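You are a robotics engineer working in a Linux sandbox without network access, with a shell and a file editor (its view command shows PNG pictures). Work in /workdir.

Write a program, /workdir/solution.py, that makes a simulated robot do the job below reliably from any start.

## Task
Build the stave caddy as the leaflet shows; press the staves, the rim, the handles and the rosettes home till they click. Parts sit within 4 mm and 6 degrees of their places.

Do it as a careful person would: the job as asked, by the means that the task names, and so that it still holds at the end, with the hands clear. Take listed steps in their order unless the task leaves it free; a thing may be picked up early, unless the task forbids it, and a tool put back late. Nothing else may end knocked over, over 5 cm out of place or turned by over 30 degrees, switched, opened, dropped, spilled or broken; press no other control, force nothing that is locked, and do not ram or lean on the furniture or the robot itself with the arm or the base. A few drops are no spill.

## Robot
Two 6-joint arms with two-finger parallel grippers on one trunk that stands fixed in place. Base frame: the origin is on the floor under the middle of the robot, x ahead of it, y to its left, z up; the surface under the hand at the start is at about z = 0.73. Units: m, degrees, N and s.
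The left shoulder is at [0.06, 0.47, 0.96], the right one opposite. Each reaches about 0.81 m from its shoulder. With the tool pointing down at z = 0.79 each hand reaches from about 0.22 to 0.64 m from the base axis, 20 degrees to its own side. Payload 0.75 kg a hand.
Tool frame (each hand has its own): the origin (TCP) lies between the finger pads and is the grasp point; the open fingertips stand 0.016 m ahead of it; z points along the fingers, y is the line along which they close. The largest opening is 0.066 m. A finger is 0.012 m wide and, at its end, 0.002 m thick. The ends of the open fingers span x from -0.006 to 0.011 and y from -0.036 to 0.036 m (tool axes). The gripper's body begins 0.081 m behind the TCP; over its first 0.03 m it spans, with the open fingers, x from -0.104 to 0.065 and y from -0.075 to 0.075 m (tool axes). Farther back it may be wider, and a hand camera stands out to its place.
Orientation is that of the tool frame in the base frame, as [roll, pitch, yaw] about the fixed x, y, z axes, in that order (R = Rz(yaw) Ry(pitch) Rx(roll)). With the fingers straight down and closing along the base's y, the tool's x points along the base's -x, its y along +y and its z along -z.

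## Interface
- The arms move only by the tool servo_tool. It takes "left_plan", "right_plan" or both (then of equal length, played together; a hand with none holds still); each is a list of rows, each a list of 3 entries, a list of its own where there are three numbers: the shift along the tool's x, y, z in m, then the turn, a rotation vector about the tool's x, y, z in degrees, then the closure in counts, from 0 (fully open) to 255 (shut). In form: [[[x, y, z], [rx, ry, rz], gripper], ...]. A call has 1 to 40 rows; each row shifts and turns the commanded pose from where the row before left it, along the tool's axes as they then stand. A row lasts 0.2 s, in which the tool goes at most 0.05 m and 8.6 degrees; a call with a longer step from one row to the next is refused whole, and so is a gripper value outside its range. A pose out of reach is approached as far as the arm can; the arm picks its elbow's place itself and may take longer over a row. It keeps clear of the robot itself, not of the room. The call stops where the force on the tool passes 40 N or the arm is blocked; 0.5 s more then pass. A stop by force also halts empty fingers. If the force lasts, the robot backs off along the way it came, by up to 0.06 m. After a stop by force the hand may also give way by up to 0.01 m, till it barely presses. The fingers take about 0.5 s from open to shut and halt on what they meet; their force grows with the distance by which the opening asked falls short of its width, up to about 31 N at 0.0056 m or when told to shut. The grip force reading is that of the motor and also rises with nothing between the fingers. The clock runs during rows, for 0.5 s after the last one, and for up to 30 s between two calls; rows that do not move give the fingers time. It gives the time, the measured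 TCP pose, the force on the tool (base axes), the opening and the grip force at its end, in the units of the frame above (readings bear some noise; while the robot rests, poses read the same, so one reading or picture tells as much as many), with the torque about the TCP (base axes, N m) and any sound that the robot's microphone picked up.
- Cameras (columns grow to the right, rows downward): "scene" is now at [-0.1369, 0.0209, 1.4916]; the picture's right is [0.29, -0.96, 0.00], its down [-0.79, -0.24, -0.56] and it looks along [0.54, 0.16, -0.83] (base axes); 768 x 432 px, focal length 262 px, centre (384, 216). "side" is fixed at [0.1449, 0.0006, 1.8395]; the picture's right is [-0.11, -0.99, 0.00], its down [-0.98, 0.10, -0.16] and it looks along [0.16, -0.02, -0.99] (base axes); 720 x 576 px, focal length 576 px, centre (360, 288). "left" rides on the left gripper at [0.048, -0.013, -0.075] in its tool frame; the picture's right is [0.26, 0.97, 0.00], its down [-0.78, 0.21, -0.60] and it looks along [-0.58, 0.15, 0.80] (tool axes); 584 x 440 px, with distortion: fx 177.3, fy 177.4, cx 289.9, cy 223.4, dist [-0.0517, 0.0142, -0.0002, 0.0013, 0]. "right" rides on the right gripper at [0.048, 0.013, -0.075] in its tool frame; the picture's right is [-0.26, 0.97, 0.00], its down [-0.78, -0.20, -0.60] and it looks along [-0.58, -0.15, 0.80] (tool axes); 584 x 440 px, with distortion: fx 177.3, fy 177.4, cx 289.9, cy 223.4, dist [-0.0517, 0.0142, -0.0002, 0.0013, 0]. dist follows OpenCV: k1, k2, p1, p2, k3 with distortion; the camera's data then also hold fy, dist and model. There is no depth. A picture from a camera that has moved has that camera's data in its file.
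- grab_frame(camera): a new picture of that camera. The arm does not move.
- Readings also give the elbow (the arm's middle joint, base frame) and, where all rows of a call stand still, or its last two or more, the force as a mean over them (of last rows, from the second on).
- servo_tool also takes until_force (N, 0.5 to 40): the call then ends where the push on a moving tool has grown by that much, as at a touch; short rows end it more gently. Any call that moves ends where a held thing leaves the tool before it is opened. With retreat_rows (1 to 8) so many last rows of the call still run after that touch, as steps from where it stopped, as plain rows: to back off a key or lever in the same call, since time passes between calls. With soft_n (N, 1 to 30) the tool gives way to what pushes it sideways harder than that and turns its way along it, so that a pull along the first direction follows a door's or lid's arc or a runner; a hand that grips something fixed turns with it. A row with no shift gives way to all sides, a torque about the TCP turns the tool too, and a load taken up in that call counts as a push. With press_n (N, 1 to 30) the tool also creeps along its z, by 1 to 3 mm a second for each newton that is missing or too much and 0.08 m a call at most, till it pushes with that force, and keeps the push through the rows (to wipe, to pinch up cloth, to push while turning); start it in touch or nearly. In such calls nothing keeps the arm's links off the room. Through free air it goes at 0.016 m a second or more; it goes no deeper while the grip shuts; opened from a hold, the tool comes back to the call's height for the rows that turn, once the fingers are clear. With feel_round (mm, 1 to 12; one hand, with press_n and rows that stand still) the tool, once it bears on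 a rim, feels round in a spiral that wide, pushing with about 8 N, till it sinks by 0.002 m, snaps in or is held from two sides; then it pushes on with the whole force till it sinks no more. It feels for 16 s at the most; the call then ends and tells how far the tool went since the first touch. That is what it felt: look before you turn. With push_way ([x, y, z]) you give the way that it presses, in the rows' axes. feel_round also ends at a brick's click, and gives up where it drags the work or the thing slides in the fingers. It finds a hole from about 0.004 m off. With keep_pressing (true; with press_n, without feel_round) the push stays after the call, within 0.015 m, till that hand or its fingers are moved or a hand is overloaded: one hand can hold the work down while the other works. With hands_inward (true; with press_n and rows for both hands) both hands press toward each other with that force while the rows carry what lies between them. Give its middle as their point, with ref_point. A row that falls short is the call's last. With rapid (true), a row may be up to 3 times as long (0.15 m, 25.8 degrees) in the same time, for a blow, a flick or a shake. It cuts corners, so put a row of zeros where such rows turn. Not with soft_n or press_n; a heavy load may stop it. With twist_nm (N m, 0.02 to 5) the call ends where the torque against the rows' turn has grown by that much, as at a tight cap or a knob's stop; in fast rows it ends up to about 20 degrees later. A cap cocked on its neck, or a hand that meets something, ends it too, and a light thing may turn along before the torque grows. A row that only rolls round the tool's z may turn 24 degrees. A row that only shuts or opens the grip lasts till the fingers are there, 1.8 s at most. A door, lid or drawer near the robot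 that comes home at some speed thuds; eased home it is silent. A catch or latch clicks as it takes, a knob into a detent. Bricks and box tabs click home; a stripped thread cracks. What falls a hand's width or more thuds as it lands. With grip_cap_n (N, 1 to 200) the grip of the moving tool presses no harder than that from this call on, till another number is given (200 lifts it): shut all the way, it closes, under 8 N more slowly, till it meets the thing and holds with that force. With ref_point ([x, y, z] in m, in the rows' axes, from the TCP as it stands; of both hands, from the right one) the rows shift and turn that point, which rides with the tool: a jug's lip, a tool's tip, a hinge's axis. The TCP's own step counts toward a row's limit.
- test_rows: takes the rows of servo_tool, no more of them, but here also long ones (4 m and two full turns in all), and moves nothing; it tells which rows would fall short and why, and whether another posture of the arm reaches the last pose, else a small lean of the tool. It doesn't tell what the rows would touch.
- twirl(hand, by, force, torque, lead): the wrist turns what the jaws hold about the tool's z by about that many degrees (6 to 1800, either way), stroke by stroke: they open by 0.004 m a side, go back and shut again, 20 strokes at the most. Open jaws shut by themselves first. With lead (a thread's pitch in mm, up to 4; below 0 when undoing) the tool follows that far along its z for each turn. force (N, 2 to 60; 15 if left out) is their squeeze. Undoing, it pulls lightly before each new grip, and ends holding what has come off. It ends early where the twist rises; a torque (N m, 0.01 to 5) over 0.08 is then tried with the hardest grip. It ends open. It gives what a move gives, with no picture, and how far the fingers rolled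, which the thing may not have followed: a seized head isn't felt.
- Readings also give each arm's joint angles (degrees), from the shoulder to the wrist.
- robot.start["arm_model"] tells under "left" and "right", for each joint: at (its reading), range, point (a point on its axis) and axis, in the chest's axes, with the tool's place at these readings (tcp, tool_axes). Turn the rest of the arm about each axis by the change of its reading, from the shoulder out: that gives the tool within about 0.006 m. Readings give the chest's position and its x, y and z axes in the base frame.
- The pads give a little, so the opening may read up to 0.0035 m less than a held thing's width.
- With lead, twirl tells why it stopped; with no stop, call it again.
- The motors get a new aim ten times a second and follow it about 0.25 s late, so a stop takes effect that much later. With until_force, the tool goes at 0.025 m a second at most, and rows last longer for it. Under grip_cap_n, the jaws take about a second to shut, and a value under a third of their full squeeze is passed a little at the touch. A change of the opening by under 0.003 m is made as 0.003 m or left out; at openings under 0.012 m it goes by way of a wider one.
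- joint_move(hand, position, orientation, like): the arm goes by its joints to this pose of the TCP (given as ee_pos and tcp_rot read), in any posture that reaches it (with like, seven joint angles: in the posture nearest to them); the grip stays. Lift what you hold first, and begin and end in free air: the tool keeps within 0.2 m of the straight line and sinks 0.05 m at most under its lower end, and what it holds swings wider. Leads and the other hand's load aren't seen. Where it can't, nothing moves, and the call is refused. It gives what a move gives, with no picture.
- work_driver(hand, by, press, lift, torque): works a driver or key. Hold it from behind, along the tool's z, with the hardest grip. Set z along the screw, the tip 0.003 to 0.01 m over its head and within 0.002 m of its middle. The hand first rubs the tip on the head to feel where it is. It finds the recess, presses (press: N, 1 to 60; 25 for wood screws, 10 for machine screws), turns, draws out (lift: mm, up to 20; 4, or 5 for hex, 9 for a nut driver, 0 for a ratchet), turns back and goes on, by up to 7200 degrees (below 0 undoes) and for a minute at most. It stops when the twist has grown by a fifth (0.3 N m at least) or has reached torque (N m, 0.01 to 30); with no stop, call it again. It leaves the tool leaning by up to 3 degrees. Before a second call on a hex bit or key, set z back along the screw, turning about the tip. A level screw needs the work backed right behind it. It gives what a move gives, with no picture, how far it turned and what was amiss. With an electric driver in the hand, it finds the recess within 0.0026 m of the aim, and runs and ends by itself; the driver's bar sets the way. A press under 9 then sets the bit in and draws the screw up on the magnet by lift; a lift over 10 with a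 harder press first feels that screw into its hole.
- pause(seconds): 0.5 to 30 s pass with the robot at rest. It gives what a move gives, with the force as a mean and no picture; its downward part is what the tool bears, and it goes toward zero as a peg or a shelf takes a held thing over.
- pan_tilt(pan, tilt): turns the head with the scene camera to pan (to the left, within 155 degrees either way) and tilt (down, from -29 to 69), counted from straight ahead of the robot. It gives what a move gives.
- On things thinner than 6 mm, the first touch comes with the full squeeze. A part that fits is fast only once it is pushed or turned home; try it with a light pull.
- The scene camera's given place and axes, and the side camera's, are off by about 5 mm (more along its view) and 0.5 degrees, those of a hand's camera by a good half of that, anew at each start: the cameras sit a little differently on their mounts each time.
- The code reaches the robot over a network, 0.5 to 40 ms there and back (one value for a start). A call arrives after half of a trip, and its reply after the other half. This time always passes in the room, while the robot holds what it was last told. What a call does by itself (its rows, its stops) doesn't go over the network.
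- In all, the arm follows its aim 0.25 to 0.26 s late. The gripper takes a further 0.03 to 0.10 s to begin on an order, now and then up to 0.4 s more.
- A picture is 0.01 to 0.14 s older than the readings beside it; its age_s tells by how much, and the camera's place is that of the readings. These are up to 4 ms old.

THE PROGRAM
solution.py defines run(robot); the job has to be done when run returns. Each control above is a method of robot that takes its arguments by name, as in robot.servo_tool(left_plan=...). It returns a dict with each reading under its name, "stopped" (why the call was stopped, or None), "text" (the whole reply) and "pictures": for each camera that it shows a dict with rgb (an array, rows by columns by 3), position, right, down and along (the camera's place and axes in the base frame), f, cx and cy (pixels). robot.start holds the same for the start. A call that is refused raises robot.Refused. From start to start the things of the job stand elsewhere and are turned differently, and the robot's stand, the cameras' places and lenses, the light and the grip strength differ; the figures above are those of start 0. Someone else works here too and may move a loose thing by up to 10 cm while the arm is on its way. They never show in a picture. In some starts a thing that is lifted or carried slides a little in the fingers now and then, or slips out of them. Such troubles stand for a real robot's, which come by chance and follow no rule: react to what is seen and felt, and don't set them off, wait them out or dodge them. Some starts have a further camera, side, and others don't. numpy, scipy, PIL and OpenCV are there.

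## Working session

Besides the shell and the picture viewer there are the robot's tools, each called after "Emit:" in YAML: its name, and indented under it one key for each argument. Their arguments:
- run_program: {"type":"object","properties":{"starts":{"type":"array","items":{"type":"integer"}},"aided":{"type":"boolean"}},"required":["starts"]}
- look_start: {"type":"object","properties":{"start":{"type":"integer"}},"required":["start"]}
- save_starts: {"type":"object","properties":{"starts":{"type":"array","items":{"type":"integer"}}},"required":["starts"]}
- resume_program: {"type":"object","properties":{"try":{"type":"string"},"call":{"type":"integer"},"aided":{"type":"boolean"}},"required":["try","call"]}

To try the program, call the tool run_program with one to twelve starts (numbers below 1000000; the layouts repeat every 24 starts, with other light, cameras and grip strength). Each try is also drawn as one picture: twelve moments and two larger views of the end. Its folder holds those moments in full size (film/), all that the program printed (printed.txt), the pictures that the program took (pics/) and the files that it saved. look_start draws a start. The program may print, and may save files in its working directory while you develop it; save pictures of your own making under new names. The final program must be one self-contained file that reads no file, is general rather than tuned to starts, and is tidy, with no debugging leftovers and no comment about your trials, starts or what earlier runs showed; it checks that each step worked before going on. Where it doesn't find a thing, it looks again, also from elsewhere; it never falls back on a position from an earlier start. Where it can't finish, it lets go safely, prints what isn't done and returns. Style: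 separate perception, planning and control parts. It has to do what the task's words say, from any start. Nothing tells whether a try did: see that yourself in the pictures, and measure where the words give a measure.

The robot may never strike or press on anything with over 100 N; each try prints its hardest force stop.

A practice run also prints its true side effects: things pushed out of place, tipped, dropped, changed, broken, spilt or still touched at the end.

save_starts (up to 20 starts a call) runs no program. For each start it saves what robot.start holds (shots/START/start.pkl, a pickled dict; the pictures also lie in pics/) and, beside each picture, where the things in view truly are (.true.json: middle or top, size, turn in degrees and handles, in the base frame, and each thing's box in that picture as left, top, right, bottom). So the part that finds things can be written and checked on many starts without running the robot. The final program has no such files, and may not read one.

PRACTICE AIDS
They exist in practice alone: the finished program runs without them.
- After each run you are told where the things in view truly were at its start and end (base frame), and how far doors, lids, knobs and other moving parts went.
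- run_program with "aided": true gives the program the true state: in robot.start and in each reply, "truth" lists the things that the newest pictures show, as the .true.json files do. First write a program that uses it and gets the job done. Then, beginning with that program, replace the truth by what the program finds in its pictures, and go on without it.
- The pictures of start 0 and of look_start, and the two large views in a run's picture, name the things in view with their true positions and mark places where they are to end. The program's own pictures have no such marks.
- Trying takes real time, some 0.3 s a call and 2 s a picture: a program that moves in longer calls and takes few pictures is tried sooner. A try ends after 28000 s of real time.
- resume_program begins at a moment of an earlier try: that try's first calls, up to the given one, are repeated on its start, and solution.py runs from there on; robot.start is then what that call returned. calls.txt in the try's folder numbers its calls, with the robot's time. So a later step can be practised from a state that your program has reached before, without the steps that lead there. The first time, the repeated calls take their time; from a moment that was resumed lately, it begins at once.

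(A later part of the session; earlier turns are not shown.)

```bash
cd /workdir/dev; cat src/20_view.py src/40_edges.py src/41_table.py
```

```text
# ======================================================================================
# Perception: pictures
# ======================================================================================

class View:
    """A picture with its lens and the pose of its camera."""

    def __init__(self, picture, camera=None, joints=None, width=None):
        self.rgb = np.asarray(picture["rgb"], np.float32)
        self.focal = np.array([picture["f"], picture.get("fy", picture["f"])], float)
        self.centre = np.array([picture["cx"], picture["cy"]], float)
        self.dist = np.array(picture.get("dist", np.zeros(5)), float)
        if camera is None:
            axes = np.column_stack([picture["right"], picture["down"], picture["along"]])
            camera = pose(picture["position"], Rotation.from_matrix(axes).as_matrix())
        self.camera, self.joints, self.width = camera, joints, width
        self.free = np.ones(self.rgb.shape[:2], np.float32)
        self.cache = {}

    @property
    def eye(self):
        return self.camera[:3, 3]

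    def project(self, points, camera=None):
        camera = self.camera if camera is None else camera
        p = (np.asarray(points) - camera[:3, 3]) @ camera[:3, :3]
        depth = np.maximum(p[..., 2], 1e-4)
        x, y = p[..., 0] / depth, p[..., 1] / depth
        k1, k2, p1, p2, _ = self.dist
        r2 = np.minimum(x * x + y * y, 6.0)
        k = 1 + k1 * r2 + k2 * r2 * r2
        u = x * k + 2 * p1 * x * y + p2 * (r2 + 2 * x * x)
        v = y * k + p1 * (r2 + 2 * y * y) + 2 * p2 * x * y
        return np.stack([u, v], -1) * self.focal + self.centre

    def rays(self, pixels):
        matrix = np.array([[self.focal[0], 0, self.centre[0]], [0, self.focal[1], self.centre[1]], [0, 0, 1]])
        pixels = np.asarray(pixels, float)
        flat = cv2.undistortPoints(pixels.reshape(-1, 1, 2), matrix, self.dist)[:, 0]
        rays = unit(np.column_stack([flat, np.ones(len(flat))])) @ self.camera[:3, :3].T
        return rays.reshape(pixels.shape[:-1] + (3,))

    def on_level(self, pixels, z):
        """The points at height z that these pixels show."""
        rays = self.rays(pixels)
        return self.eye + rays * ((z - self.eye[2]) / np.minimum(rays[..., 2], -1e-3))[..., None]

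    def read(self, pixels, image=None):
        """Values of the picture, or of another layer of it, between the pixels; zero outside."""
        pixels = np.asarray(pixels)
        count = pixels.size // 2
        flat = np.zeros((-(-count // 1024) * 1024, 2), np.float32)
        flat[:count] = np.clip(pixels.reshape(-1, 2), -1e4, 1e4)
        image = self.rgb if image is None else image
        values = cv2.remap(image, flat.reshape(-1, 1024, 2), None, cv2.INTER_LINEAR)
        return values.reshape((-1,) + image.shape[2:])[:count].reshape(pixels.shape[:-1] + image.shape[2:])

    def shows(self, points):
        """Which points lie in the picture and clear of the fingers."""
        return self.read(self.project(points), self.free) > 0.99

    def hide(self, corners, camera=None):
        """Marks what a convex body with these corners hides."""
        pixels = np.clip(np.round(self.project(corners, camera)), -1e4, 1e4).astype(np.int32)
        cv2.fillConvexPoly(self.free, cv2.convexHull(pixels), 0)

    def shrunk(self, factor):
        """A coarser copy of the view, in which the grain of a near thing no longer shows."""
        view = copy.copy(self)
        view.rgb, view.free = (cv2.resize(layer, None, fx=1 / factor, fy=1 / factor, interpolation=cv2.INTER_AREA)
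                               for layer in (self.rgb, self.free))
        view.focal, view.centre, view.cache = self.focal / factor, (self.centre + 0.5) / factor - 0.5, {}
        return view

    def riding_with(self, other):
        """A copy of the view for looking at what is held: nothing is hidden, and its camera is where the other's is."""
        view = copy.copy(self)
        view.free, view.camera = np.ones_like(self.free), other.camera
        return view

    def behind(self, bodies):
        """A copy of the view in which these convex bodies hide what lies behind them."""
        view = copy.copy(self)
        view.free = self.free.copy()
        for corners in bodies:
            view.hide(corners)
        return view


def gauss_newton(residuals, start, rounds=6, step=1e-3):
    """Least squares for small, well-scaled problems."""
    x = np.array(start, float)
    for _ in range(rounds):
        r = residuals(x)
        jacobian = np.column_stack([(residuals(x + step * e) - r) / step for e in np.eye(len(x))])
        change = np.linalg.lstsq(jacobian, -r, rcond=None)[0]
        x += change
        if np.abs(change).max() < 2e-3:
            break
    return x


def soften(errors, scale):
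    """Errors in units of scale, with the large ones made to count little."""
    e = errors / scale
    return np.sign(e) * 2 * np.sqrt(np.log1p(e * e / 4))


# ======================================================================================
# Perception: the hand's own fingers
# ======================================================================================

# Outline edges of the finger on the tool's +y side, from its inner face (mm), the side on
# which the background lies, and the number of points to check on each.
FINGER_EDGES = [((9.36, 5.30, 9.38), (16.54, 20.48, -26.12), 1, 12),
                ((2.68, 0.08, 16.89), (-2.10, 0.08, 16.43), -1, 5),
                ((-5.12, 0.93, 7.83), (-23.49, 6.00, -43.57), -1, 14)]
FINGER_HULLS = [[(7.5, 0, 18), (7.5, 3, 18), (-6, 0, 18), (-6, 3, 18), (18, 23, -28), (18, 4, -28),
                 (-30, 6, -58), (-30, 30, -58)],
                [(19, 4, -28), (19, 24, -28), (25, 6, -37), (25, 28, -37), (27, 6, -48), (27, 30, -48),
                 (-30, 6, -58), (-30, 45, -58), (25, 6, -68), (25, 45, -68)]]
MOUNT_SPREAD = np.array([3.0, 3.0, 3.0, 0.3, 0.3, 0.3])


def finger_outline(view, mount, shifts=np.zeros(3)):
    """Pixels on the outline of both fingers, and the normals that point to the background."""
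    pixels, normals = [], []
    for side in (-1, 1):
        for a, b, outward, count in FINGER_EDGES:
            points = (np.linspace(a, b, count) * MM + [0, view.width / 2, 0]) * [1, side, 1]
            u = view.project(points - shifts[..., None, :], mount)
            t = unit(np.gradient(u, axis=-2))
            pixels.append(u)
            normals.append(t[..., ::-1] * [1, -1] * outward * side)
    return np.concatenate(pixels, -2), np.concatenate(normals, -2)


def mask_fingers(view, mount):
    """Marks what the fingers and the gripper's body hide."""
    for side, hull in itertools.product((-1, 1), FINGER_HULLS):
        view.hide((np.array(hull) * MM + [0, view.width / 2, 0]) * [1, side, 1], mount)
    view.free[345:] = 0
    view.free = cv2.erode(view.free, np.ones((3, 3), np.uint8))


def sight_fingers(chain, views):
    """The mount error that the open fingers show, and their measured outline."""
    view = views[0]
    light = np.mean([v.rgb.max(2) for v in views], axis=0)
    shifts = np.array(list(itertools.product(range(-11, 12), repeat=3)), float)
    u, n = finger_outline(view, chain.nominal_mount, shifts * MM)
    outside = np.minimum(view.read(u + 1.5 * n, light), view.read(u + 5 * n, light))
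    scores = np.clip(outside - view.read(u - 1.5 * n, light), -60, 90).sum(1)
    fits = []
    for _ in range(4):
        best = shifts[scores.argmax()]
        scores[np.linalg.norm(shifts - best, axis=1) < 4] = -np.inf
        error = np.r_[best, 0, 0, 0]
        for reach in (2.5, 1.5, 1.0):
            outline = trace_fingers(view, chain.mount(error), light, reach)
            error = gauss_newton(lambda e: np.r_[finger_errors(chain, outline, e), e / MOUNT_SPREAD], error, 3)
        close = np.abs(finger_errors(chain, outline, error)) < 1.5
        fits.append((outline[2][close].sum(), error, outline))
    return max(fits, key=lambda f: f[0])[1:]


def trace_fingers(view, mount, light, reach):
    """The dark-to-light edges next to the expected outline, and a weight for each."""
    u, n = finger_outline(view, mount)
    steps = np.arange(-reach - 2, reach + 2.01, 0.25)
    profiles = view.read(u[:, None] + n[:, None] * steps[:, None], light)
    first = (profiles[:, 12:-4] - profiles[:, 4:-12]).argmax(1)
    windows = np.array([p[k:k + 17] for p, k in zip(profiles, first)])
    low, high = windows[:, :2].mean(1), windows[:, -2:].mean(1)
    share = np.clip((high[:, None] - windows) / np.maximum(high - low, 1)[:, None], 0, 1)
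    edge = u + n * (steps[first] + 0.25 * (share.sum(1) - 0.5))[:, None]
    return view, edge, np.clip((high - low - 25) / 40, 0, 1)


def finger_errors(chain, outline, mount_error):
    view, edge, weight = outline
    u, n = finger_outline(view, chain.mount(mount_error))
    return soften(((edge - u) * n).sum(1), 0.25) * weight



# ======================================================================================
# Perception: outlines
# ======================================================================================

def edge_strength(view, points, tangents):
    """How clearly an edge runs through each point along its tangent (-1 to 1), and whether it shows."""
    if "edges" not in view.cache:
        fine = cv2.resize(np.log(view.rgb + 25), None, fx=2, fy=2, interpolation=cv2.INTER_CUBIC)
        fine = cv2.GaussianBlur(fine, (0, 0), 0.9)
        gx, gy = cv2.Sobel(fine, cv2.CV_32F, 1, 0) / 4, cv2.Sobel(fine, cv2.CV_32F, 0, 1) / 4
        view.cache["edges"] = np.dstack([(gx * gx).mean(2), (gx * gy).mean(2), (gy * gy).mean(2)])
    pixels = view.project(points)
    tx, ty = np.moveaxis(unit(view.project(points + tangents * MM) - pixels), -1, 0)
    xx, xy, yy = np.moveaxis(view.read(2 * pixels + 0.5, view.cache["edges"]), -1, 0)
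    along = np.sqrt(np.maximum(xx * tx * tx + 2 * xy * tx * ty + yy * ty * ty, 0))
    across = np.sqrt(np.maximum(xx + yy - along * along, 0))
    shown = view.read(pixels, view.free) > 0.99
    return shown * (across - along) / (across + 0.06), shown


def cord_edges(view, centres, tangents, radius, flat=None):
    """Edge strengths on both sides of a round cord, or of one drawn out by the vector flat."""
    side = unit(np.cross(tangents, centres - view.eye))
    offset = radius * side
    if flat is not None:
        offset = offset + np.sign((side * flat).sum(-1, keepdims=True)) * flat
    return edge_strength(view, np.stack([centres + offset, centres - offset]), tangents)


def rod_score(views, feet, tops, count=8):
    """How clearly the views show both sides of staves that run from these feet to these tops."""
    shares = np.linspace(0, 1, count)[:, None]
    centres = feet[..., None, :] + shares * (tops - feet)[..., None, :]
    total, weight = 0.0, 0.0
    for view in views:
        strength, shown = cord_edges(view, centres, unit(tops - feet)[..., None, :], STAVE_RADIUS)
        sides = strength.sum(-1)
        total = total + 0.5 * sides.mean(0) + 0.5 * sides.min(0)
        weight = weight + shown.sum(-1).mean(0)
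    return total / np.maximum(weight, 0.7 * count)


def standing_score(views, places, low, high):
    """rod_score for upright staves, between two heights."""
    flat = np.asarray(places)[..., :3] * [1, 1, 0]
    return rod_score(views, flat + low * UP, flat + high * UP)


def climb(score, start, steps, rounds=5):
    """Searches ever finer grids about the best parameters so far; returns them and their score."""
    best, steps = np.array(start, float), np.array(steps, float)
    reach = range(-2, 3) if len(best) <= 3 else range(-1, 2)
    grid = np.array(list(itertools.product(reach, repeat=len(best))))
    for _ in range(rounds):
        trials = best + grid * steps
        scores = score(trials)
        best, steps = trials[scores.argmax()], steps * (0.5 if len(best) <= 3 else 0.7)
    return best, scores.max()


def laid_out(trials, points, shift=True):
    """A model's points (or, without shift, its directions) for each trial of x, y and yaw."""
    turned = (points[:, 0] + 1j * points[:, 1]) * np.exp(1j * np.radians(trials[:, 2:3]))
    if shift:
        turned = turned + trials[:, :1] + 1j * trials[:, 1:2]
    return np.stack([turned.real, turned.imag, np.broadcast_to(points[:, 2], turned.shape)], -1)


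def trial_of(place):
    return np.array([place[0, 3], place[1, 3], yaw_of(place)])


class Chart:
    """A grid on a level plane, for looking at the table from straight above."""

    def __init__(self, middle, half, z, cell):
        self.cell = cell
        steps = np.arange(-round(half / cell), round(half / cell) + 1) * cell
        self.points = np.stack(np.broadcast_arrays(middle[0] + steps[None, :], middle[1] + steps[:, None], z), -1)

    def of(self, view, layer=None):
        return view.read(view.project(self.points), layer)

    def stencil(self, paint, half, yaw):
        """A small chart of a model, turned by yaw; paint gives its value at a model's x and y."""
        steps = np.arange(-round(half / self.cell), round(half / self.cell) + 1) * self.cell
        local = (steps[None, :] + 1j * steps[:, None]) * np.exp(-1j * np.radians(yaw))
        return paint(local.real, local.imag).astype(np.float32)

    def matches(self, layer, paint, half, yaws, count, apart):
        """The best places (x, y, yaw, score) of a stencil on a layer, no two closer than apart."""
        layer = layer.astype(np.float32)
        maps = np.array([cv2.filter2D(layer, -1, self.stencil(paint, half, yaw), borderType=cv2.BORDER_CONSTANT)
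                         for yaw in yaws])
        best, which, found = maps.max(0), maps.argmax(0), []
        for _ in range(count):
            cell = np.unravel_index(best.argmax(), best.shape)
            found.append((*self.points[cell][:2], yaws[which[cell]], best[cell]))
            best[np.linalg.norm(self.points - self.points[cell], axis=2) < apart] = -np.inf
        return found


def box_distance(x, y, half_x, half_y, radius=0.0):
    """Distance beyond the outline of a rectangle with rounded corners; negative inside."""
    dx, dy = np.abs(x) - half_x + radius, np.abs(y) - half_y + radius
    return np.hypot(np.maximum(dx, 0), np.maximum(dy, 0)) + np.minimum(np.maximum(dx, dy), 0) - radius


def trace(view, points, tangents, image, reach):
    """The edges next to an outline: their pixels, normals and weights; NaN weighs what is hidden."""
    pixels = view.project(points)
    normals = unit(view.project(points + tangents * MM) - pixels)[:, ::-1] * [1, -1]
    steps = np.arange(-reach - 1.25, reach + 1.26, 0.25)
    profiles = view.read(pixels[:, None] + normals[:, None] * steps[:, None], image).reshape(len(points), len(steps), -1)
    slopes, steps = np.sqrt(np.mean((profiles[:, 8:] - profiles[:, :-8]) ** 2, axis=2)), steps[4:-4]
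    peaks = (slopes[:, 1:-1] >= slopes[:, :-2]) & (slopes[:, 1:-1] >= slopes[:, 2:])
    ranks = peaks * slopes[:, 1:-1] * np.exp(-(steps[1:-1] / reach) ** 2)
    best, rows = ranks.argmax(1) + 1, np.arange(len(points))
    before, top, after = (slopes[rows, best + k] for k in (-1, 0, 1))
    offsets = steps[best] + 0.125 * np.clip((after - before) / np.maximum(2 * top - before - after, 1e-6), -1, 1)
    weights = (ranks.max(1) > 0) * np.clip((top - 5) / 15, 0, 1)
    shown = view.read(pixels, view.free) > 0.99
    return pixels + normals * offsets[:, None], normals, np.where(shown, weights, np.nan)


def fit_outline(views, outline, spread, start=None, layer=None, reaches=(3.0, 2.0, 1.5)):
    """Fits a model to the edges in some views.

    outline(parameters, eye) gives the model's points and tangents; each parameter is expected
    within its spread of zero. Returns the parameters, and for each view and point how well an
    edge bears it out (0 to 1; NaN where it is hidden).
    """
    spread = np.array(spread, float)
    x = np.zeros(len(spread)) if start is None else start / spread
    images = [view.rgb if layer is None else layer(view) for view in views]

    def misses(x):
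        return np.array([((view.project(outline(x * spread, view.eye)[0]) - edge) * normal).sum(1)
                         for view, (edge, normal, _) in zip(views, traces)])

    for reach in reaches:
        traces = [trace(view, *outline(x * spread, view.eye), image, reach) for view, image in zip(views, images)]
        weights = np.array([t[2] for t in traces])
        x = gauss_newton(lambda x: np.r_[(soften(misses(x), 0.15 * reach) * np.nan_to_num(weights)).ravel(),
                                         soften(x, 1.0)], x, 3)
    return x * spread, weights * (np.abs(misses(x)) < 0.8)


def support(marks):
    """The share of an outline's visible points that edges bear out; little if few are visible."""
    return np.nansum(marks) / max(np.isfinite(marks).sum(), 0.3 * np.size(marks))


def circles(centres, radius, count=10):
    """Points and tangents of level circles."""
    angles = 2 * np.pi * np.arange(count) / count
    out = np.column_stack([np.cos(angles), np.sin(angles), np.zeros(count)])
    points = np.reshape(centres, (-1, 1, 3)) + radius * out
    return points.reshape(-1, 3), np.tile(np.cross(UP, out), (len(points), 1))


def box_sides(half_x, half_y, inset, count):
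    """Points along a rectangle's four sides, short of its corners, and their outward normals."""
    points, normals = [], []
    for angle, (out, along) in zip((0, 90, 180, 270), itertools.cycle([(half_x, half_y), (half_y, half_x)])):
        points += [out * heading(angle) + s * heading(angle + 90) for s in np.linspace(inset - along, along - inset, count)]
        normals += [heading(angle)] * count
    return np.array(points), np.array(normals)


ANY_LEVEL = (10, 10, 10, 10)


def moved(place, change):
    """A level pose shifted along the base's x and y (mm), turned and, with a fourth number, raised."""
    shift = np.array([change[0], change[1], sum(change[3:])]) * MM
    return flat_pose(*place[:3, 3] + shift, yaw_of(place) + change[2])


def fit_load(view, tool, load, outline, reaches=(3, 2, 1.5)):
    """The pose in the tool frame of a part that may have slid or swung in the fingers, and its support.

    outline(pose, eye) gives the part's points and tangents.
    """
    def moved_outline(change, eye):
        return outline(nudged(tool, change) @ load, eye)

    trials = np.array([(x, 0, z, 0, swing, 0) for x in range(-8, 9, 2) for z in range(-4, 11, 2) for swing in range(-16, 17, 2)])
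    points, tangents = np.swapaxes([moved_outline(trial, view.eye) for trial in trials], 0, 1)
    starts = [np.zeros(6), trials[edge_strength(view, points, tangents)[0].mean(1).argmax()]]
    fits = [fit_outline([view], moved_outline, (3, 1, 3, 3, 5, 2), start, reaches=reaches) for start in starts]
    change, marks = max(fits, key=lambda fit: support(fit[1]))
    note("load", change, [support(f[1]) for f in fits])
    return nudged(np.eye(4), change) @ load, support(marks)


# ======================================================================================
# Perception: the table
# ======================================================================================

def mosaic(chart, views):
    """The middle colour of each cell of a chart over the views that show it; black if none does."""
    layers = np.array([np.where(view.shows(chart.points)[..., None], chart.of(view), np.nan) for view in views])
    layers[0][np.isnan(layers).all(0)] = 0
    return np.nanmedian(layers, 0).astype(np.float32)


def sight_room(views, base):
    """Points of the table about the base, and how far each is from the nearest edge of anything else."""
    chart = Chart((0.42, base[1, 3]), 0.27, TABLE, 2 * MM)
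    smooth = cv2.GaussianBlur(np.log(mosaic(chart, views) + 25), (0, 0), 1.0)
    slope = np.hypot(cv2.Sobel(smooth, cv2.CV_32F, 1, 0), cv2.Sobel(smooth, cv2.CV_32F, 0, 1)).max(2) / 8
    local = apply(inverse(base), chart.points)
    edges = (slope > 0.035) & (box_distance(local[..., 0], local[..., 1], *BASE_HALF) > 0.02)
    labels, _ = ndimage.label(edges, np.ones((3, 3)))
    edges &= np.bincount(labels.ravel())[labels] > 120
    return chart.points, ndimage.distance_transform_edt(~edges) * chart.cell
```

```bash
cd /workdir/dev; cat src/43_pad.py src/44_bands.py src/48_caddy.py src/42_staves.py; cat off.py views.py
```

```text
PAD_CORE = box_sides(*np.subtract(PAD_HALF, PAD_ROUNDING), 3 * MM, 9)


def blueness(view):
    if "blue" not in view.cache:
        view.cache["blue"] = 150 * np.log((view.rgb[..., 2] + 15) / (view.rgb[..., 1] + 15))
    return view.cache["blue"]


def fit_pad(views, place, spread):
    """The pose of the pad's underside, from a guess, and how well its outline bears that out."""
    def outline(change, eye):
        pad = moved(place, change)
        points, normals = apply(pad, PAD_CORE[0]), PAD_CORE[1] @ pad[:3, :3].T
        far = ((eye - points) * normals).sum(1) < 0
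        points[:, 2] += np.where(far, PAD_THICKNESS - PAD_ROUNDING, PAD_ROUNDING)
        tangents = np.cross(UP, normals)
        return points + PAD_ROUNDING * unit(np.cross(tangents, eye - points)), tangents

    change, marks = fit_outline(views, outline, spread, layer=blueness, reaches=(6, 3, 2))
    return moved(place, change), support(marks)


def pad_guesses(view, middle, half, z):
    """Poses of patches that are purple and as large as the pad, the likeliest first."""
    chart = Chart(middle, half, z + 0.7 * PAD_THICKNESS, 2 * MM)
    shown = view.shows(chart.points)
    if not shown.any():
        return []
    layer = chart.of(view, blueness(view))
    layer = shown * np.clip(layer - np.median(layer[shown]), -15, 70)

    def paint(x, y):
        beyond = box_distance(x, y, *PAD_HALF)
        inside, around = beyond < 0, (beyond > 4 * MM) & (beyond < 16 * MM)
        return inside / inside.sum() - around / around.sum()

    found = chart.matches(layer, paint, 0.07, np.arange(0, 180, 5), 3, 0.05)
    return [flat_pose(x, y, z, yaw) for x, y, yaw, score in found if score > 12]


def find_pads(view, middle, half, z, spread=(10, 10, 10)):
    """Poses at which the view seems to show the pad lying at height z, the likeliest first."""
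    fits = [fit_pad([view], guess, spread) for guess in pad_guesses(view, middle, half, z)]
    return [place for place, backing in sorted(fits, key=lambda fit: -fit[1]) if backing > 0.6]


def ring_line(half_x, half_y, radius, step):
    """Points and tangents along a rectangle with rounded corners."""
    points, tangents = [], []
    for angle, (out, along) in zip((0, 90, 180, 270), itertools.cycle([(half_x, half_y), (half_y, half_x)])):
        straight = np.linspace(radius - along, along - radius, int(2 * along / step))
        points += [out * heading(angle) + s * heading(angle + 90) for s in straight]
        points.append((out - radius) * heading(angle) + (along - radius) * heading(angle + 90) + radius * heading(angle + 45))
        tangents += [heading(angle + 90)] * len(straight) + [heading(angle + 135)]
    return np.array(points), np.array(tangents)


BAND_LINE = ring_line(*BAND_HALF, BAND_CORNER, 3.5 * MM)


def band_outline(place, eye):
    """Points and tangents of both outlines of a band's wall, as seen from the eye."""
    centres, tangents = apply(place, BAND_LINE[0] + BAND_HEIGHT / 2 * UP), BAND_LINE[1] @ place[:3, :3].T
    side = unit(np.cross(tangents, centres - eye))
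    offset = 3 * MM * side + 5.2 * MM * np.sign(side @ place[:3, 2])[:, None] * place[:3, 2]
    return np.vstack([centres + offset, centres - offset]), np.vstack([tangents, tangents])


def roughness(view):
    """How busy the picture is about each pixel, from 0 to 1."""
    if "rough" not in view.cache:
        light = cv2.GaussianBlur(np.log(view.rgb + 25), (0, 0), 0.8)
        slope = np.hypot(cv2.Sobel(light, cv2.CV_32F, 1, 0), cv2.Sobel(light, cv2.CV_32F, 0, 1)).mean(2) / 8
        view.cache["rough"] = cv2.GaussianBlur(slope / (slope + 0.04), (0, 0), 1.0)
    return view.cache["rough"]


def band_guesses(view, middle, half, z):
    """Poses of rings that are as large as a band and rougher than what is about them."""
    chart = Chart(middle, half, z + 0.6 * BAND_HEIGHT, 2 * MM)
    shown = view.shows(chart.points)
    if not shown.any():
        return []
    layer = chart.of(view, roughness(view))
    layer = shown * (layer - np.median(layer[shown]))

    def paint(x, y):
        beyond = box_distance(x, y, *BAND_HALF, BAND_CORNER)
        wall, inside, outside = np.abs(beyond) < 4 * MM, np.abs(beyond + 20 * MM) < 6 * MM, np.abs(beyond - 16 * MM) < 4 * MM
        return wall / wall.sum() - 0.7 * inside / inside.sum() - 0.3 * outside / outside.sum()

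    found = chart.matches(layer, paint, 0.1, np.arange(0, 180, 4), 6, 0.06)
    return [flat_pose(x, y, z, yaw) for x, y, yaw, score in found if score > 0.16]


def fit_band(views, place, spread):
    """A band's pose, from a guess, and its support; spread is that of its shifts (mm) and turns."""
    change, marks = fit_outline(views, lambda c, eye: band_outline(nudged(place, c), eye), spread, reaches=(5, 3, 2))
    return nudged(place, change), support(marks)


def sight_held_band(view, tool, load):
    """A held band's pose in the tool frame, the same with the grip's squash in it, and the fit's support."""
    def poses(change):
        slid = nudged(np.eye(4), (change[0], 0, 0, 0, change[2], change[4]))
        return slid @ load, slid @ pose((0, change[1] * MM, 0)) @ np.diag([1, 0.86 + change[3] / 100, 1, 1]) @ load

    def outline(change, eye):
        return band_outline(tool @ poses(change)[1], eye)

    view = view.shrunk(2)
    trials = np.array(list(itertools.product(range(-9, 10, 3), [0], range(-15, 16, 3), range(-10, 13, 3), [0])), float)
    scores = edge_strength(view, *np.swapaxes([outline(trial, view.eye) for trial in trials], 0, 1))[0].mean(1)
    fits = [fit_outline([view], outline, (4, 1.5, 1, 8, 1), start, reaches=(3, 2, 2))
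            for start in (np.zeros(5), trials[scores.argmax()])]
    change, marks = max(fits, key=lambda fit: support(fit[1]))
    note("held band", change, [support(f[1]) for f in fits])
    return *poses(change), support(marks)


def band_colour(view, place):
    """The colour that most of a band's top has, and the share that has it."""
    top = apply(place, BAND_LINE[0] + (BAND_HEIGHT - 2 * MM) * UP)
    top = top[view.shows(top)]
    if len(top) < 30:
        return None, 0.0
    red, green, blue = np.log(view.read(view.project(top)) + 10).T
    looks = np.column_stack([red - green, blue - green, green])[:, None] - list(BANDS.values())
    votes = np.bincount(np.linalg.norm(looks * [1, 1, 0.3], axis=2).argmin(1), minlength=len(BANDS))
    return list(BANDS)[votes.argmax()], votes.max() / len(top)


def find_bands(view, middle, half, z, spread=(8, 8, 3, 0.1, 0.1, 8)):
    """The poses of the bands that the view seems to show at about height z, by colour."""
    found = {}
    for place, backing in (fit_band([view], guess, spread) for guess in band_guesses(view, middle, half, z)):
        colour, share = band_colour(view, place)
        if backing > 0.45 and share > 0.65:
            found.setdefault(colour, place)
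    return found


def fit_board(views, place, holes, radius, depth, standing, bare):
    """The pose of a drilled board's top, from a guess, by its free holes and by the staves in the others,
    of which the share bare is hidden from below.

    Returns the pose, the fit's support, and the support for each hole or its stave.
    """
    def outline(change, eye):
        mouths = apply(moved(place, change), holes)
        staves = stave_outline(eye, mouths - depth * UP, mouths + (STAVE_LENGTH - depth) * UP, bare)
        rings = circles(mouths, radius, 22)
        return [np.where(standing[:, None, None], stave, ring.reshape(stave.shape)).reshape(-1, 3)
                for stave, ring in zip(staves, rings)]

    change, marks = fit_outline(views, outline, (10, 10, 10))
    each = marks.reshape(len(views), len(holes), -1).swapaxes(0, 1)
    return moved(place, change), support(marks), np.array([support(m) for m in each])


def fit_caddy(view, place, standing, layers):
    """fit_board for the base, with these staves standing and so many bands about them."""
    bare = max(0.3, (HOLE_DEPTH + layers * BAND_HEIGHT + 2 * MM) / STAVE_LENGTH)
    if not standing.all():
        view = view.behind([apply(place, PAD_BODY)])
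    return fit_board([view], place, STAVE_HOLES, HOLE_RADIUS, HOLE_DEPTH, standing, bare)


def fit_rack(view, place, racked):
    """fit_board for the stave rack, whose pose is that of its underside."""
    top, backing, each = fit_board([view], shifted(place, RACK_HEIGHT * UP), RACK_PLACES, RACK_HOLE_RADIUS, RACK_HEIGHT, racked, 0.3)
    return shifted(top, -RACK_HEIGHT * UP), backing, each


# ======================================================================================
# Perception: the parts
# ======================================================================================

RACKED = (TRAY + RACK_HEIGHT + 4 * MM, TRAY + STAVE_LENGTH - STAVE_TAPER)


def find_rack(views, middle):
    """The pose of the stave rack, by its two rows of staves, and how clearly each stave shows."""
    chart = Chart(middle, 0.24, 0.0, 1.6 * MM)
    layer = np.concatenate([standing_score(views, rows, *RACKED) for rows in np.array_split(chart.points, 6)])
    layer = cv2.dilate(layer.astype(np.float32), np.ones((3, 3)))

    def paint(x, y):
        return (np.hypot(x[..., None] - RACK_PLACES[:, 0], y[..., None] - RACK_PLACES[:, 1]) < 1.6 * MM).any(-1)

    def score(trials):
        return standing_score(views, laid_out(trials, RACK_PLACES), *RACKED).mean(1)

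    guesses = chart.matches(layer, paint, 0.11, np.arange(-45, 45.1, 1.5), 4, 0.006)
    best = max((climb(score, guess[:3], (MM, MM, 0.6), 4) for guess in guesses), key=lambda fit: fit[1])[0]
    rack = flat_pose(*best[:2], TRAY, best[2])
    return rack, standing_score(views, apply(rack, RACK_PLACES), *RACKED)


def stave_outline(eye, feet, tops, bare, with_foot=False):
    """Points and tangents of staves as seen from the eye: the sides, from the share bare of their
    length up, then the top face and, if wanted, the near half of the foot."""
    feet, tops = np.asarray(feet)[..., None, :], np.asarray(tops)[..., None, :]
    axis = unit(tops - feet)
    side = unit(np.cross(axis, tops - eye))
    front = np.cross(axis, side)
    centres = feet + np.linspace(bare, 0.95, 6)[:, None] * (tops - feet)
    points = [centres + STAVE_RADIUS * side, centres - STAVE_RADIUS * side]
    tangents = [np.broadcast_to(axis, centres.shape)] * 2
    arcs = [(tops, STAVE_END_RADIUS, np.arange(0, 360, 36))]
    if with_foot:
        arcs.append((feet + STAVE_TAPER * axis, STAVE_RADIUS, np.linspace(-50, 50, 8)))
    for centre, radius, angles in arcs:
        cos, sin = np.cos(np.radians(angles))[:, None], np.sin(np.radians(angles))[:, None]
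        points.append(centre + radius * (cos * front + sin * side))
        tangents.append(cos * side - sin * front)
    return np.concatenate(points, -2), np.concatenate(tangents, -2)


def fit_stave(views, ends, grid, spread, bare, with_foot=False):
    """The foot and the top of a stave whose ends(parameters) are nearly known, and the fit's support."""
    def outline(parameters, eye):
        return stave_outline(eye, *ends(parameters), bare, with_foot)

    trials = np.array(list(itertools.product(*grid)), float)
    scores = np.mean([edge_strength(view, *outline(trials, view.eye))[0].mean(1) for view in views], 0)
    scores -= 0.01 * (soften(trials / spread, 1) ** 2).sum(1)
    parameters, marks = fit_outline(views, outline, spread, trials[scores.argmax()], reaches=(2.0, 1.5))
    return *ends(parameters), support(marks)


def sight_loose_stave(view, foot):
    """Foot, top and support of a stave that stands in the hole with this foot, and may lean."""
    def ends(shift):
        lean = shift @ np.eye(3)[:2] * MM
        return foot + 0 * lean, foot + STAVE_LENGTH * unit(lean + STAVE_LENGTH * UP)

    return fit_stave([view], ends, [np.arange(-14, 14.1, 0.75)] * 2, (8, 8), 0.2)


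def sight_held_stave(views, tool, stave):
    """The pose of the stave in the fingers, which may have swung in them or slid, and its support."""
    foot, top = apply(stave, [(0, 0, 0), STAVE_LENGTH * UP])
    across = tool[:3, 1]
    along = unit(np.cross(across, UP))

    def ends(p):
        upper = top + p[..., 2:] @ np.array([along, across]) * MM
        lower = foot + p[..., :2] @ np.array([along, across]) * MM
        return upper + STAVE_LENGTH * unit(lower - upper), upper

    views = [view.riding_with(views[-1]) for view in views]
    grid = [np.arange(-26, 26.1, 1), np.arange(-4, 4.1, 1), np.arange(-9, 9.1, 1), [0]]
    foot, top, backing = fit_stave(views, ends, grid, (6, 1.5, 2, 0.5), 0.06, with_foot=True)
    return pose(foot, turn_onto(stave[:3, 2], top - foot) @ stave[:3, :3]), backing
from lib import *
import pickle,json,glob,os,time
np.set_printoptions(suppress=True,linewidth=220,precision=2)
def rundir(r): return r if os.path.isdir(r) else sorted(glob.glob(f'/workdir/runs/{r}*'))[0]
import functools
@functools.lru_cache(64)
def rec(r):
    R=pickle.load(open(rundir(r)+'/rec.pkl','rb'))
    for h in ('left','right'):
        fs=sorted((f for f in glob.glob(f'{rundir(r)}/pics/*_{h}.png') if not os.path.basename(f).startswith('000')),key=lambda f:int(os.path.basename(f).split('_')[0]))
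        vs=[d for d in R['views'] if d['hand']==h]
        for d,f in zip(vs[::-1],fs[::-1]): d['file']=f
    return R
LENS=dict(f=177.3,fy=177.4,cx=289.9,cy=223.4,dist=[-0.0517,0.0142,-0.0002,0.0013,0])
import geo
_p=geo.start(0)['pictures']['right']; LENS={k:_p[k] for k in LENS}
def chain_of(d):
    ch=Chain(d['hand']); ch.offsets=d['offsets']; ch.mount_error=d['mount']; return ch
def load(r,d,ch=None):
    rgb=cv2.imread(d['file'])[...,::-1]
    ch=ch or chain_of(d)
    v=View(dict(LENS,rgb=rgb),ch.true_pose(d['joints'])@ch.mount(),d['joints'],d['width']); mask_fingers(v,ch.mount()); v.n=d['n']; v.truth=d.get('truth'); v.chain=ch; v.hand=d['hand']
    return v
def getview(r,n,ch=None): return load(r,[d for d in rec(r)['views'] if d['n']==n][0],ch)
def bgr(v): return np.ascontiguousarray(np.clip(v.rgb if hasattr(v,'rgb') else v,0,255).astype(np.uint8)[...,::-1])
def draw(v,pts=(),scale=2,colour=(0,255,0),im=None,r=1):
    if im is None: im=cv2.resize(bgr(v),None,fx=scale,fy=scale,interpolation=cv2.INTER_CUBIC)
    for u in v.project(np.asarray(pts).reshape(-1,3)) if len(pts) else []:
        if np.abs(u).max()<2000: cv2.circle(im,tuple(int(round(c*16)) for c in (u+0.5)*scale-0.5),r*16,colour,-1,cv2.LINE_AA,4)
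    return im
def ortho(v,frame,hx,hy,res=0.25e-3):
    xs=np.arange(-hx,hx,res)+res/2; ys=np.arange(-hy,hy,res)+res/2
    P=np.stack(np.broadcast_arrays(xs[None,:],-ys[:,None],0.),-1)
    u=v.project(apply(frame,P)).astype(np.float32)
    return cv2.remap(bgr(v),u,None,cv2.INTER_CUBIC)
from mont import mont
def things(name,truth): return [t for t in truth or [] if name in t['name']]
import lib as _lib
class _U(pickle.Unpickler):
    def persistent_load(self,i): return None
    def find_class(self,m,n): return getattr(_lib,n) if hasattr(_lib,n) and isinstance(getattr(_lib,n),type) and not m.startswith(('numpy','scipy')) else super().find_class(m,n)
def ck(r,n): return _U(open(rundir(r)+'/ck_%d.pkl'%n,'rb')).load()
# usage: views.py RUN [n ...|-k] [c=3] [s=0.9]
from off import *
import sys
r=sys.argv[1]; opt=dict(a.split('=') for a in sys.argv[2:] if '=' in a); ns=[int(a) for a in sys.argv[2:] if '=' not in a]
V=rec(r)['views']
V=V[ns[0]:] if ns and ns[0]<0 else [d for d in V if not ns or d['n'] in ns]
ims=[]
for d in V:
    im=cv2.imread(d['file'])[:int(opt.get('h',345))].copy(); cv2.putText(im,'%d %s'%(d['n'],d['hand'][0]),(4,14),0,0.5,(0,255,255),1); ims.append(im)
mont(ims,'/workdir/v/a.png',int(opt.get('c',3)),float(opt.get('s',0.9)))
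```

```bash
cd /workdir/runs; cut -c1-170 040_start12/log.txt | head -40; echo ......; cut -c1-220 040_start12/log.txt | grep -n -A60 "checkpoint band" | tail -52
```

```text
[49] rack [ 0.53 -0.38] [0.38 0.44 0.25 0.35 0.39 0.48 0.52 0.37 0.38 0.3 ]
[50] spot [ 0.31 -0.03] [ 0.4  -0.03]
[52] caddy [-0.4  -0.99  0.  ] 0.116 [1.] [1.   1.   1.   1.   0.91 1.   1.   1.   1.   1.  ]
[52] base [ 0.51 -0.05] -84.642
[52] haul 0.056 -0.774 139.0
[53]    >> left hand out of reach, approached as far as the arm can: row 23 (row 23: joint 2 at its end (1 is at the shoulder); short by 0.011 m and 0.0 degrees)
[53] TROUBLE the left arm fell short
[57] caddy [0.04 0.06 0.  ] 0.02 [1.] [1. 1. 1. 1. 0. 1. 1. 0. 1. 1.]
[57] base [ 0.51 -0.05] -84.622
[57] haul 0.056 -0.774 139.0
[58]    >> left hand out of reach, approached as far as the arm can: row 15 (row 15: joint 2 at its end (1 is at the shoulder); short by 0.011 m and 0.0 degrees)
[58] TROUBLE the left arm fell short
[62] caddy [0.1  0.38 0.  ] 0.011 [1.] [1.   1.   1.   1.   0.61 1.   1.   0.61 1.   1.  ]
[62] base [ 0.51 -0.05] -84.61
[62] haul 0.056 -0.775 139.0
[63]    >> left hand out of reach, approached as far as the arm can: row 20 (row 20: joint 2 at its end (1 is at the shoulder); short by 0.011 m and 0.0 degrees)
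[63] TROUBLE the left arm fell short
[67] caddy [0.17 0.33 0.  ] -0.055 [1.] [1.   1.   1.   1.   0.61 1.   1.   0.91 1.   1.  ]
[67] base [ 0.51 -0.05] -84.665
[67] haul 0.056 -0.775 139.0
[68]    >> left hand out of reach, approached as far as the arm can: row 24 (row 24: joint 2 at its end (1 is at the shoulder); short by 0.016 m and 0.0 degrees)
[68] TROUBLE the left arm fell short
[72] caddy [-0.5  -0.32  0.  ] 0.022 [1.] [1.   1.   1.   1.   0.15 1.   1.   0.15 1.   1.  ]
[72] base [ 0.51 -0.05] -84.643
[72] haul 0.056 -0.775 139.0
[73]    >> left hand out of reach, approached as far as the arm can: row 16 (row 16: joint 2 at its end (1 is at the shoulder); short by 0.016 m and 0.0 degrees)
[73] TROUBLE the left arm fell short
[77] caddy [0.49 0.08 0.  ] 0.024 [1.] [1.   1.   1.   1.   0.61 1.   1.   0.76 1.   1.  ]
[77] base [ 0.51 -0.05] -84.62
[77] haul 0.056 -0.775 139.0
[78]    >> left hand out of reach, approached as far as the arm can: row 20 (row 20: joint 2 at its end (1 is at the shoulder); short by 0.012 m and 0.0 degrees)
[78] TROUBLE the left arm fell short
[82] caddy [-0.21 -0.04  0.  ] -0.078 [1.] [1.   1.   1.   1.   1.   1.   1.   0.91 1.   1.  ]
[82] base [ 0.51 -0.05] -84.698
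[82] haul 0.056 -0.775 139.0
[83]    >> left hand out of reach, approached as far as the arm can: row 24 (row 24: joint 2 at its end (1 is at the shoulder); short by 0.016 m and 0.0 degrees)
[83] TROUBLE the left arm fell short
[87] caddy [-0.18 -0.04  0.  ] -0.008 [1.] [1. 1. 1. 1. 0. 1. 1. 0. 1. 1.]
[87] base [ 0.51 -0.05] -84.706
[87] haul 0.056 -0.775 139.0
......
181:[450] checkpoint band
182-[456] band grip [359.61 307.25 737.29] 0.101 0.472 32.0 [24.25 48.   20.17]
183-[458] band again [-0.01  0.04  0.64] 0.863
184-[464] closed 0.006 [ 1.44 -0.34 -0.32]
185-[467] held band [ 2.   -2.19  0.79  2.47  1.2 ] [0.71 0.65]
186-[467] caddy [-0.55 -0.36  0.  ] -0.053 [0.82] [0.91 0.46 0.76 0.27 0.86 0.7  0.99 0.   0.8  0.25]
187-[474] set [-0.78  0.48 -0.5 ]
188-[480] caddy [-0.02  0.51  0.  ] 0.619 [0.81] [0.73 0.73 0.86 0.61 0.9  0.95 0.95 0.79 0.86 0.68]
189-[480] band on [0.44 2.35 1.01] 1.51 0.667 cream 0.792
190-[484] TRUTH True True [([0.507, -0.052, 0.757], -85.0, 0), ([0.508, -0.049, 0.775], 96.0, 0)]
191:[484] checkpoint band
192-[524] TROUBLE the pink band is not to be seen
193-[527] checkpoint trouble
194-[529] caddy [-0.19  0.15  0.  ] -0.178 [0.86] [0.92 0.8  0.89 0.69 0.81 0.97 0.93 0.82 0.9  0.75]
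195-[529] band on [ 0.25  0.73 -1.35] 1.905 0.425 cream 0.63
196-[533] TRUTH False False [([0.507, -0.052, 0.757], -85.0, 0), ([0.508, -0.049, 0.775], 96.0, 0)]
197-[573] TROUBLE the pink band is not to be seen
198-[576] checkpoint trouble
199-[578] caddy [ 0.33 -0.16  0.  ] 0.047 [0.83] [0.81 0.85 0.82 0.42 0.84 0.91 0.91 0.77 0.86 0.88]
200-[578] band on [ 0.54  0.42 -1.8 ] 2.675 0.444 cream 0.622
201-[582] TRUTH False False [([0.507, -0.052, 0.757], -85.0, 0), ([0.508, -0.049, 0.775], 96.0, 0)]
202-[622] TROUBLE the pink band is not to be seen
203-[625] checkpoint trouble
204-[627] caddy [-0.35  0.18  0.  ] 0.03 [0.83] [0.8  0.75 0.84 0.66 0.85 0.95 0.93 0.88 0.86 0.75]
205-[627] band on [ 0.41  0.04 -1.63] 2.592 0.433 cream 0.615
206-[631] TRUTH False False [([0.507, -0.052, 0.757], -85.0, 0), ([0.508, -0.049, 0.775], 96.0, 0)]
207-[671] TROUBLE the pink band is not to be seen
208-[674] checkpoint trouble
209-[676] caddy [-0.18  0.25  0.  ] -0.061 [0.86] [0.87 0.78 0.85 0.88 0.87 0.95 0.93 0.82 0.85 0.83]
210-[676] band on [ 0.48  0.14 -2.59] 2.102 0.463 cream 0.625
211-[680] TRUTH False False [([0.507, -0.052, 0.757], -85.0, 0), ([0.508, -0.049, 0.775], 96.0, 0)]
212-[683] checkpoint trouble
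213-[687] checkpoint trouble
```

```bash
cd /workdir/runs; cut -c1-200 040_start16/log.txt | head -60
```

```text
[49] rack [ 0.55 -0.27] [0.48 0.65 0.51 0.56 0.31 0.46 0.65 0.61 0.64 0.48]
[50] spot [ 0.31 -0.02] [ 0.4  -0.02]
[52] caddy [0. 0. 0.] 0.0 [0.] [0. 0. 0. 0. 0. 0. 0. 0. 0. 0.]
[54] caddy [0. 0. 0.] 0.0 [0.] [0. 0. 0. 0. 0. 0. 0. 0. 0. 0.]
[56] caddy [0. 0. 0.] 0.0 [0.] [0. 0. 0. 0. 0. 0. 0. 0. 0. 0.]
[58] caddy [0. 0. 0.] 0.0 [0.] [0. 0. 0. 0. 0. 0. 0. 0. 0. 0.]
[60] caddy [0. 0. 0.] 0.0 [0.] [0. 0. 0. 0. 0. 0. 0. 0. 0. 0.]
[62] caddy [0. 0. 0.] 0.0 [0.] [0. 0. 0. 0. 0. 0. 0. 0. 0. 0.]
[64] caddy [0. 0. 0.] 0.0 [0.] [0. 0. 0. 0. 0. 0. 0. 0. 0. 0.]
[66] caddy [0. 0. 0.] 0.0 [0.] [0. 0. 0. 0. 0. 0. 0. 0. 0. 0.]
[68] caddy [0. 0. 0.] 0.0 [0.] [0. 0. 0. 0. 0. 0. 0. 0. 0. 0.]
[70] caddy [0. 0. 0.] 0.0 [0.] [0. 0. 0. 0. 0. 0. 0. 0. 0. 0.]
[72] caddy [0. 0. 0.] 0.0 [0.] [0. 0. 0. 0. 0. 0. 0. 0. 0. 0.]
[75] checkpoint trouble
[79] checkpoint trouble
```

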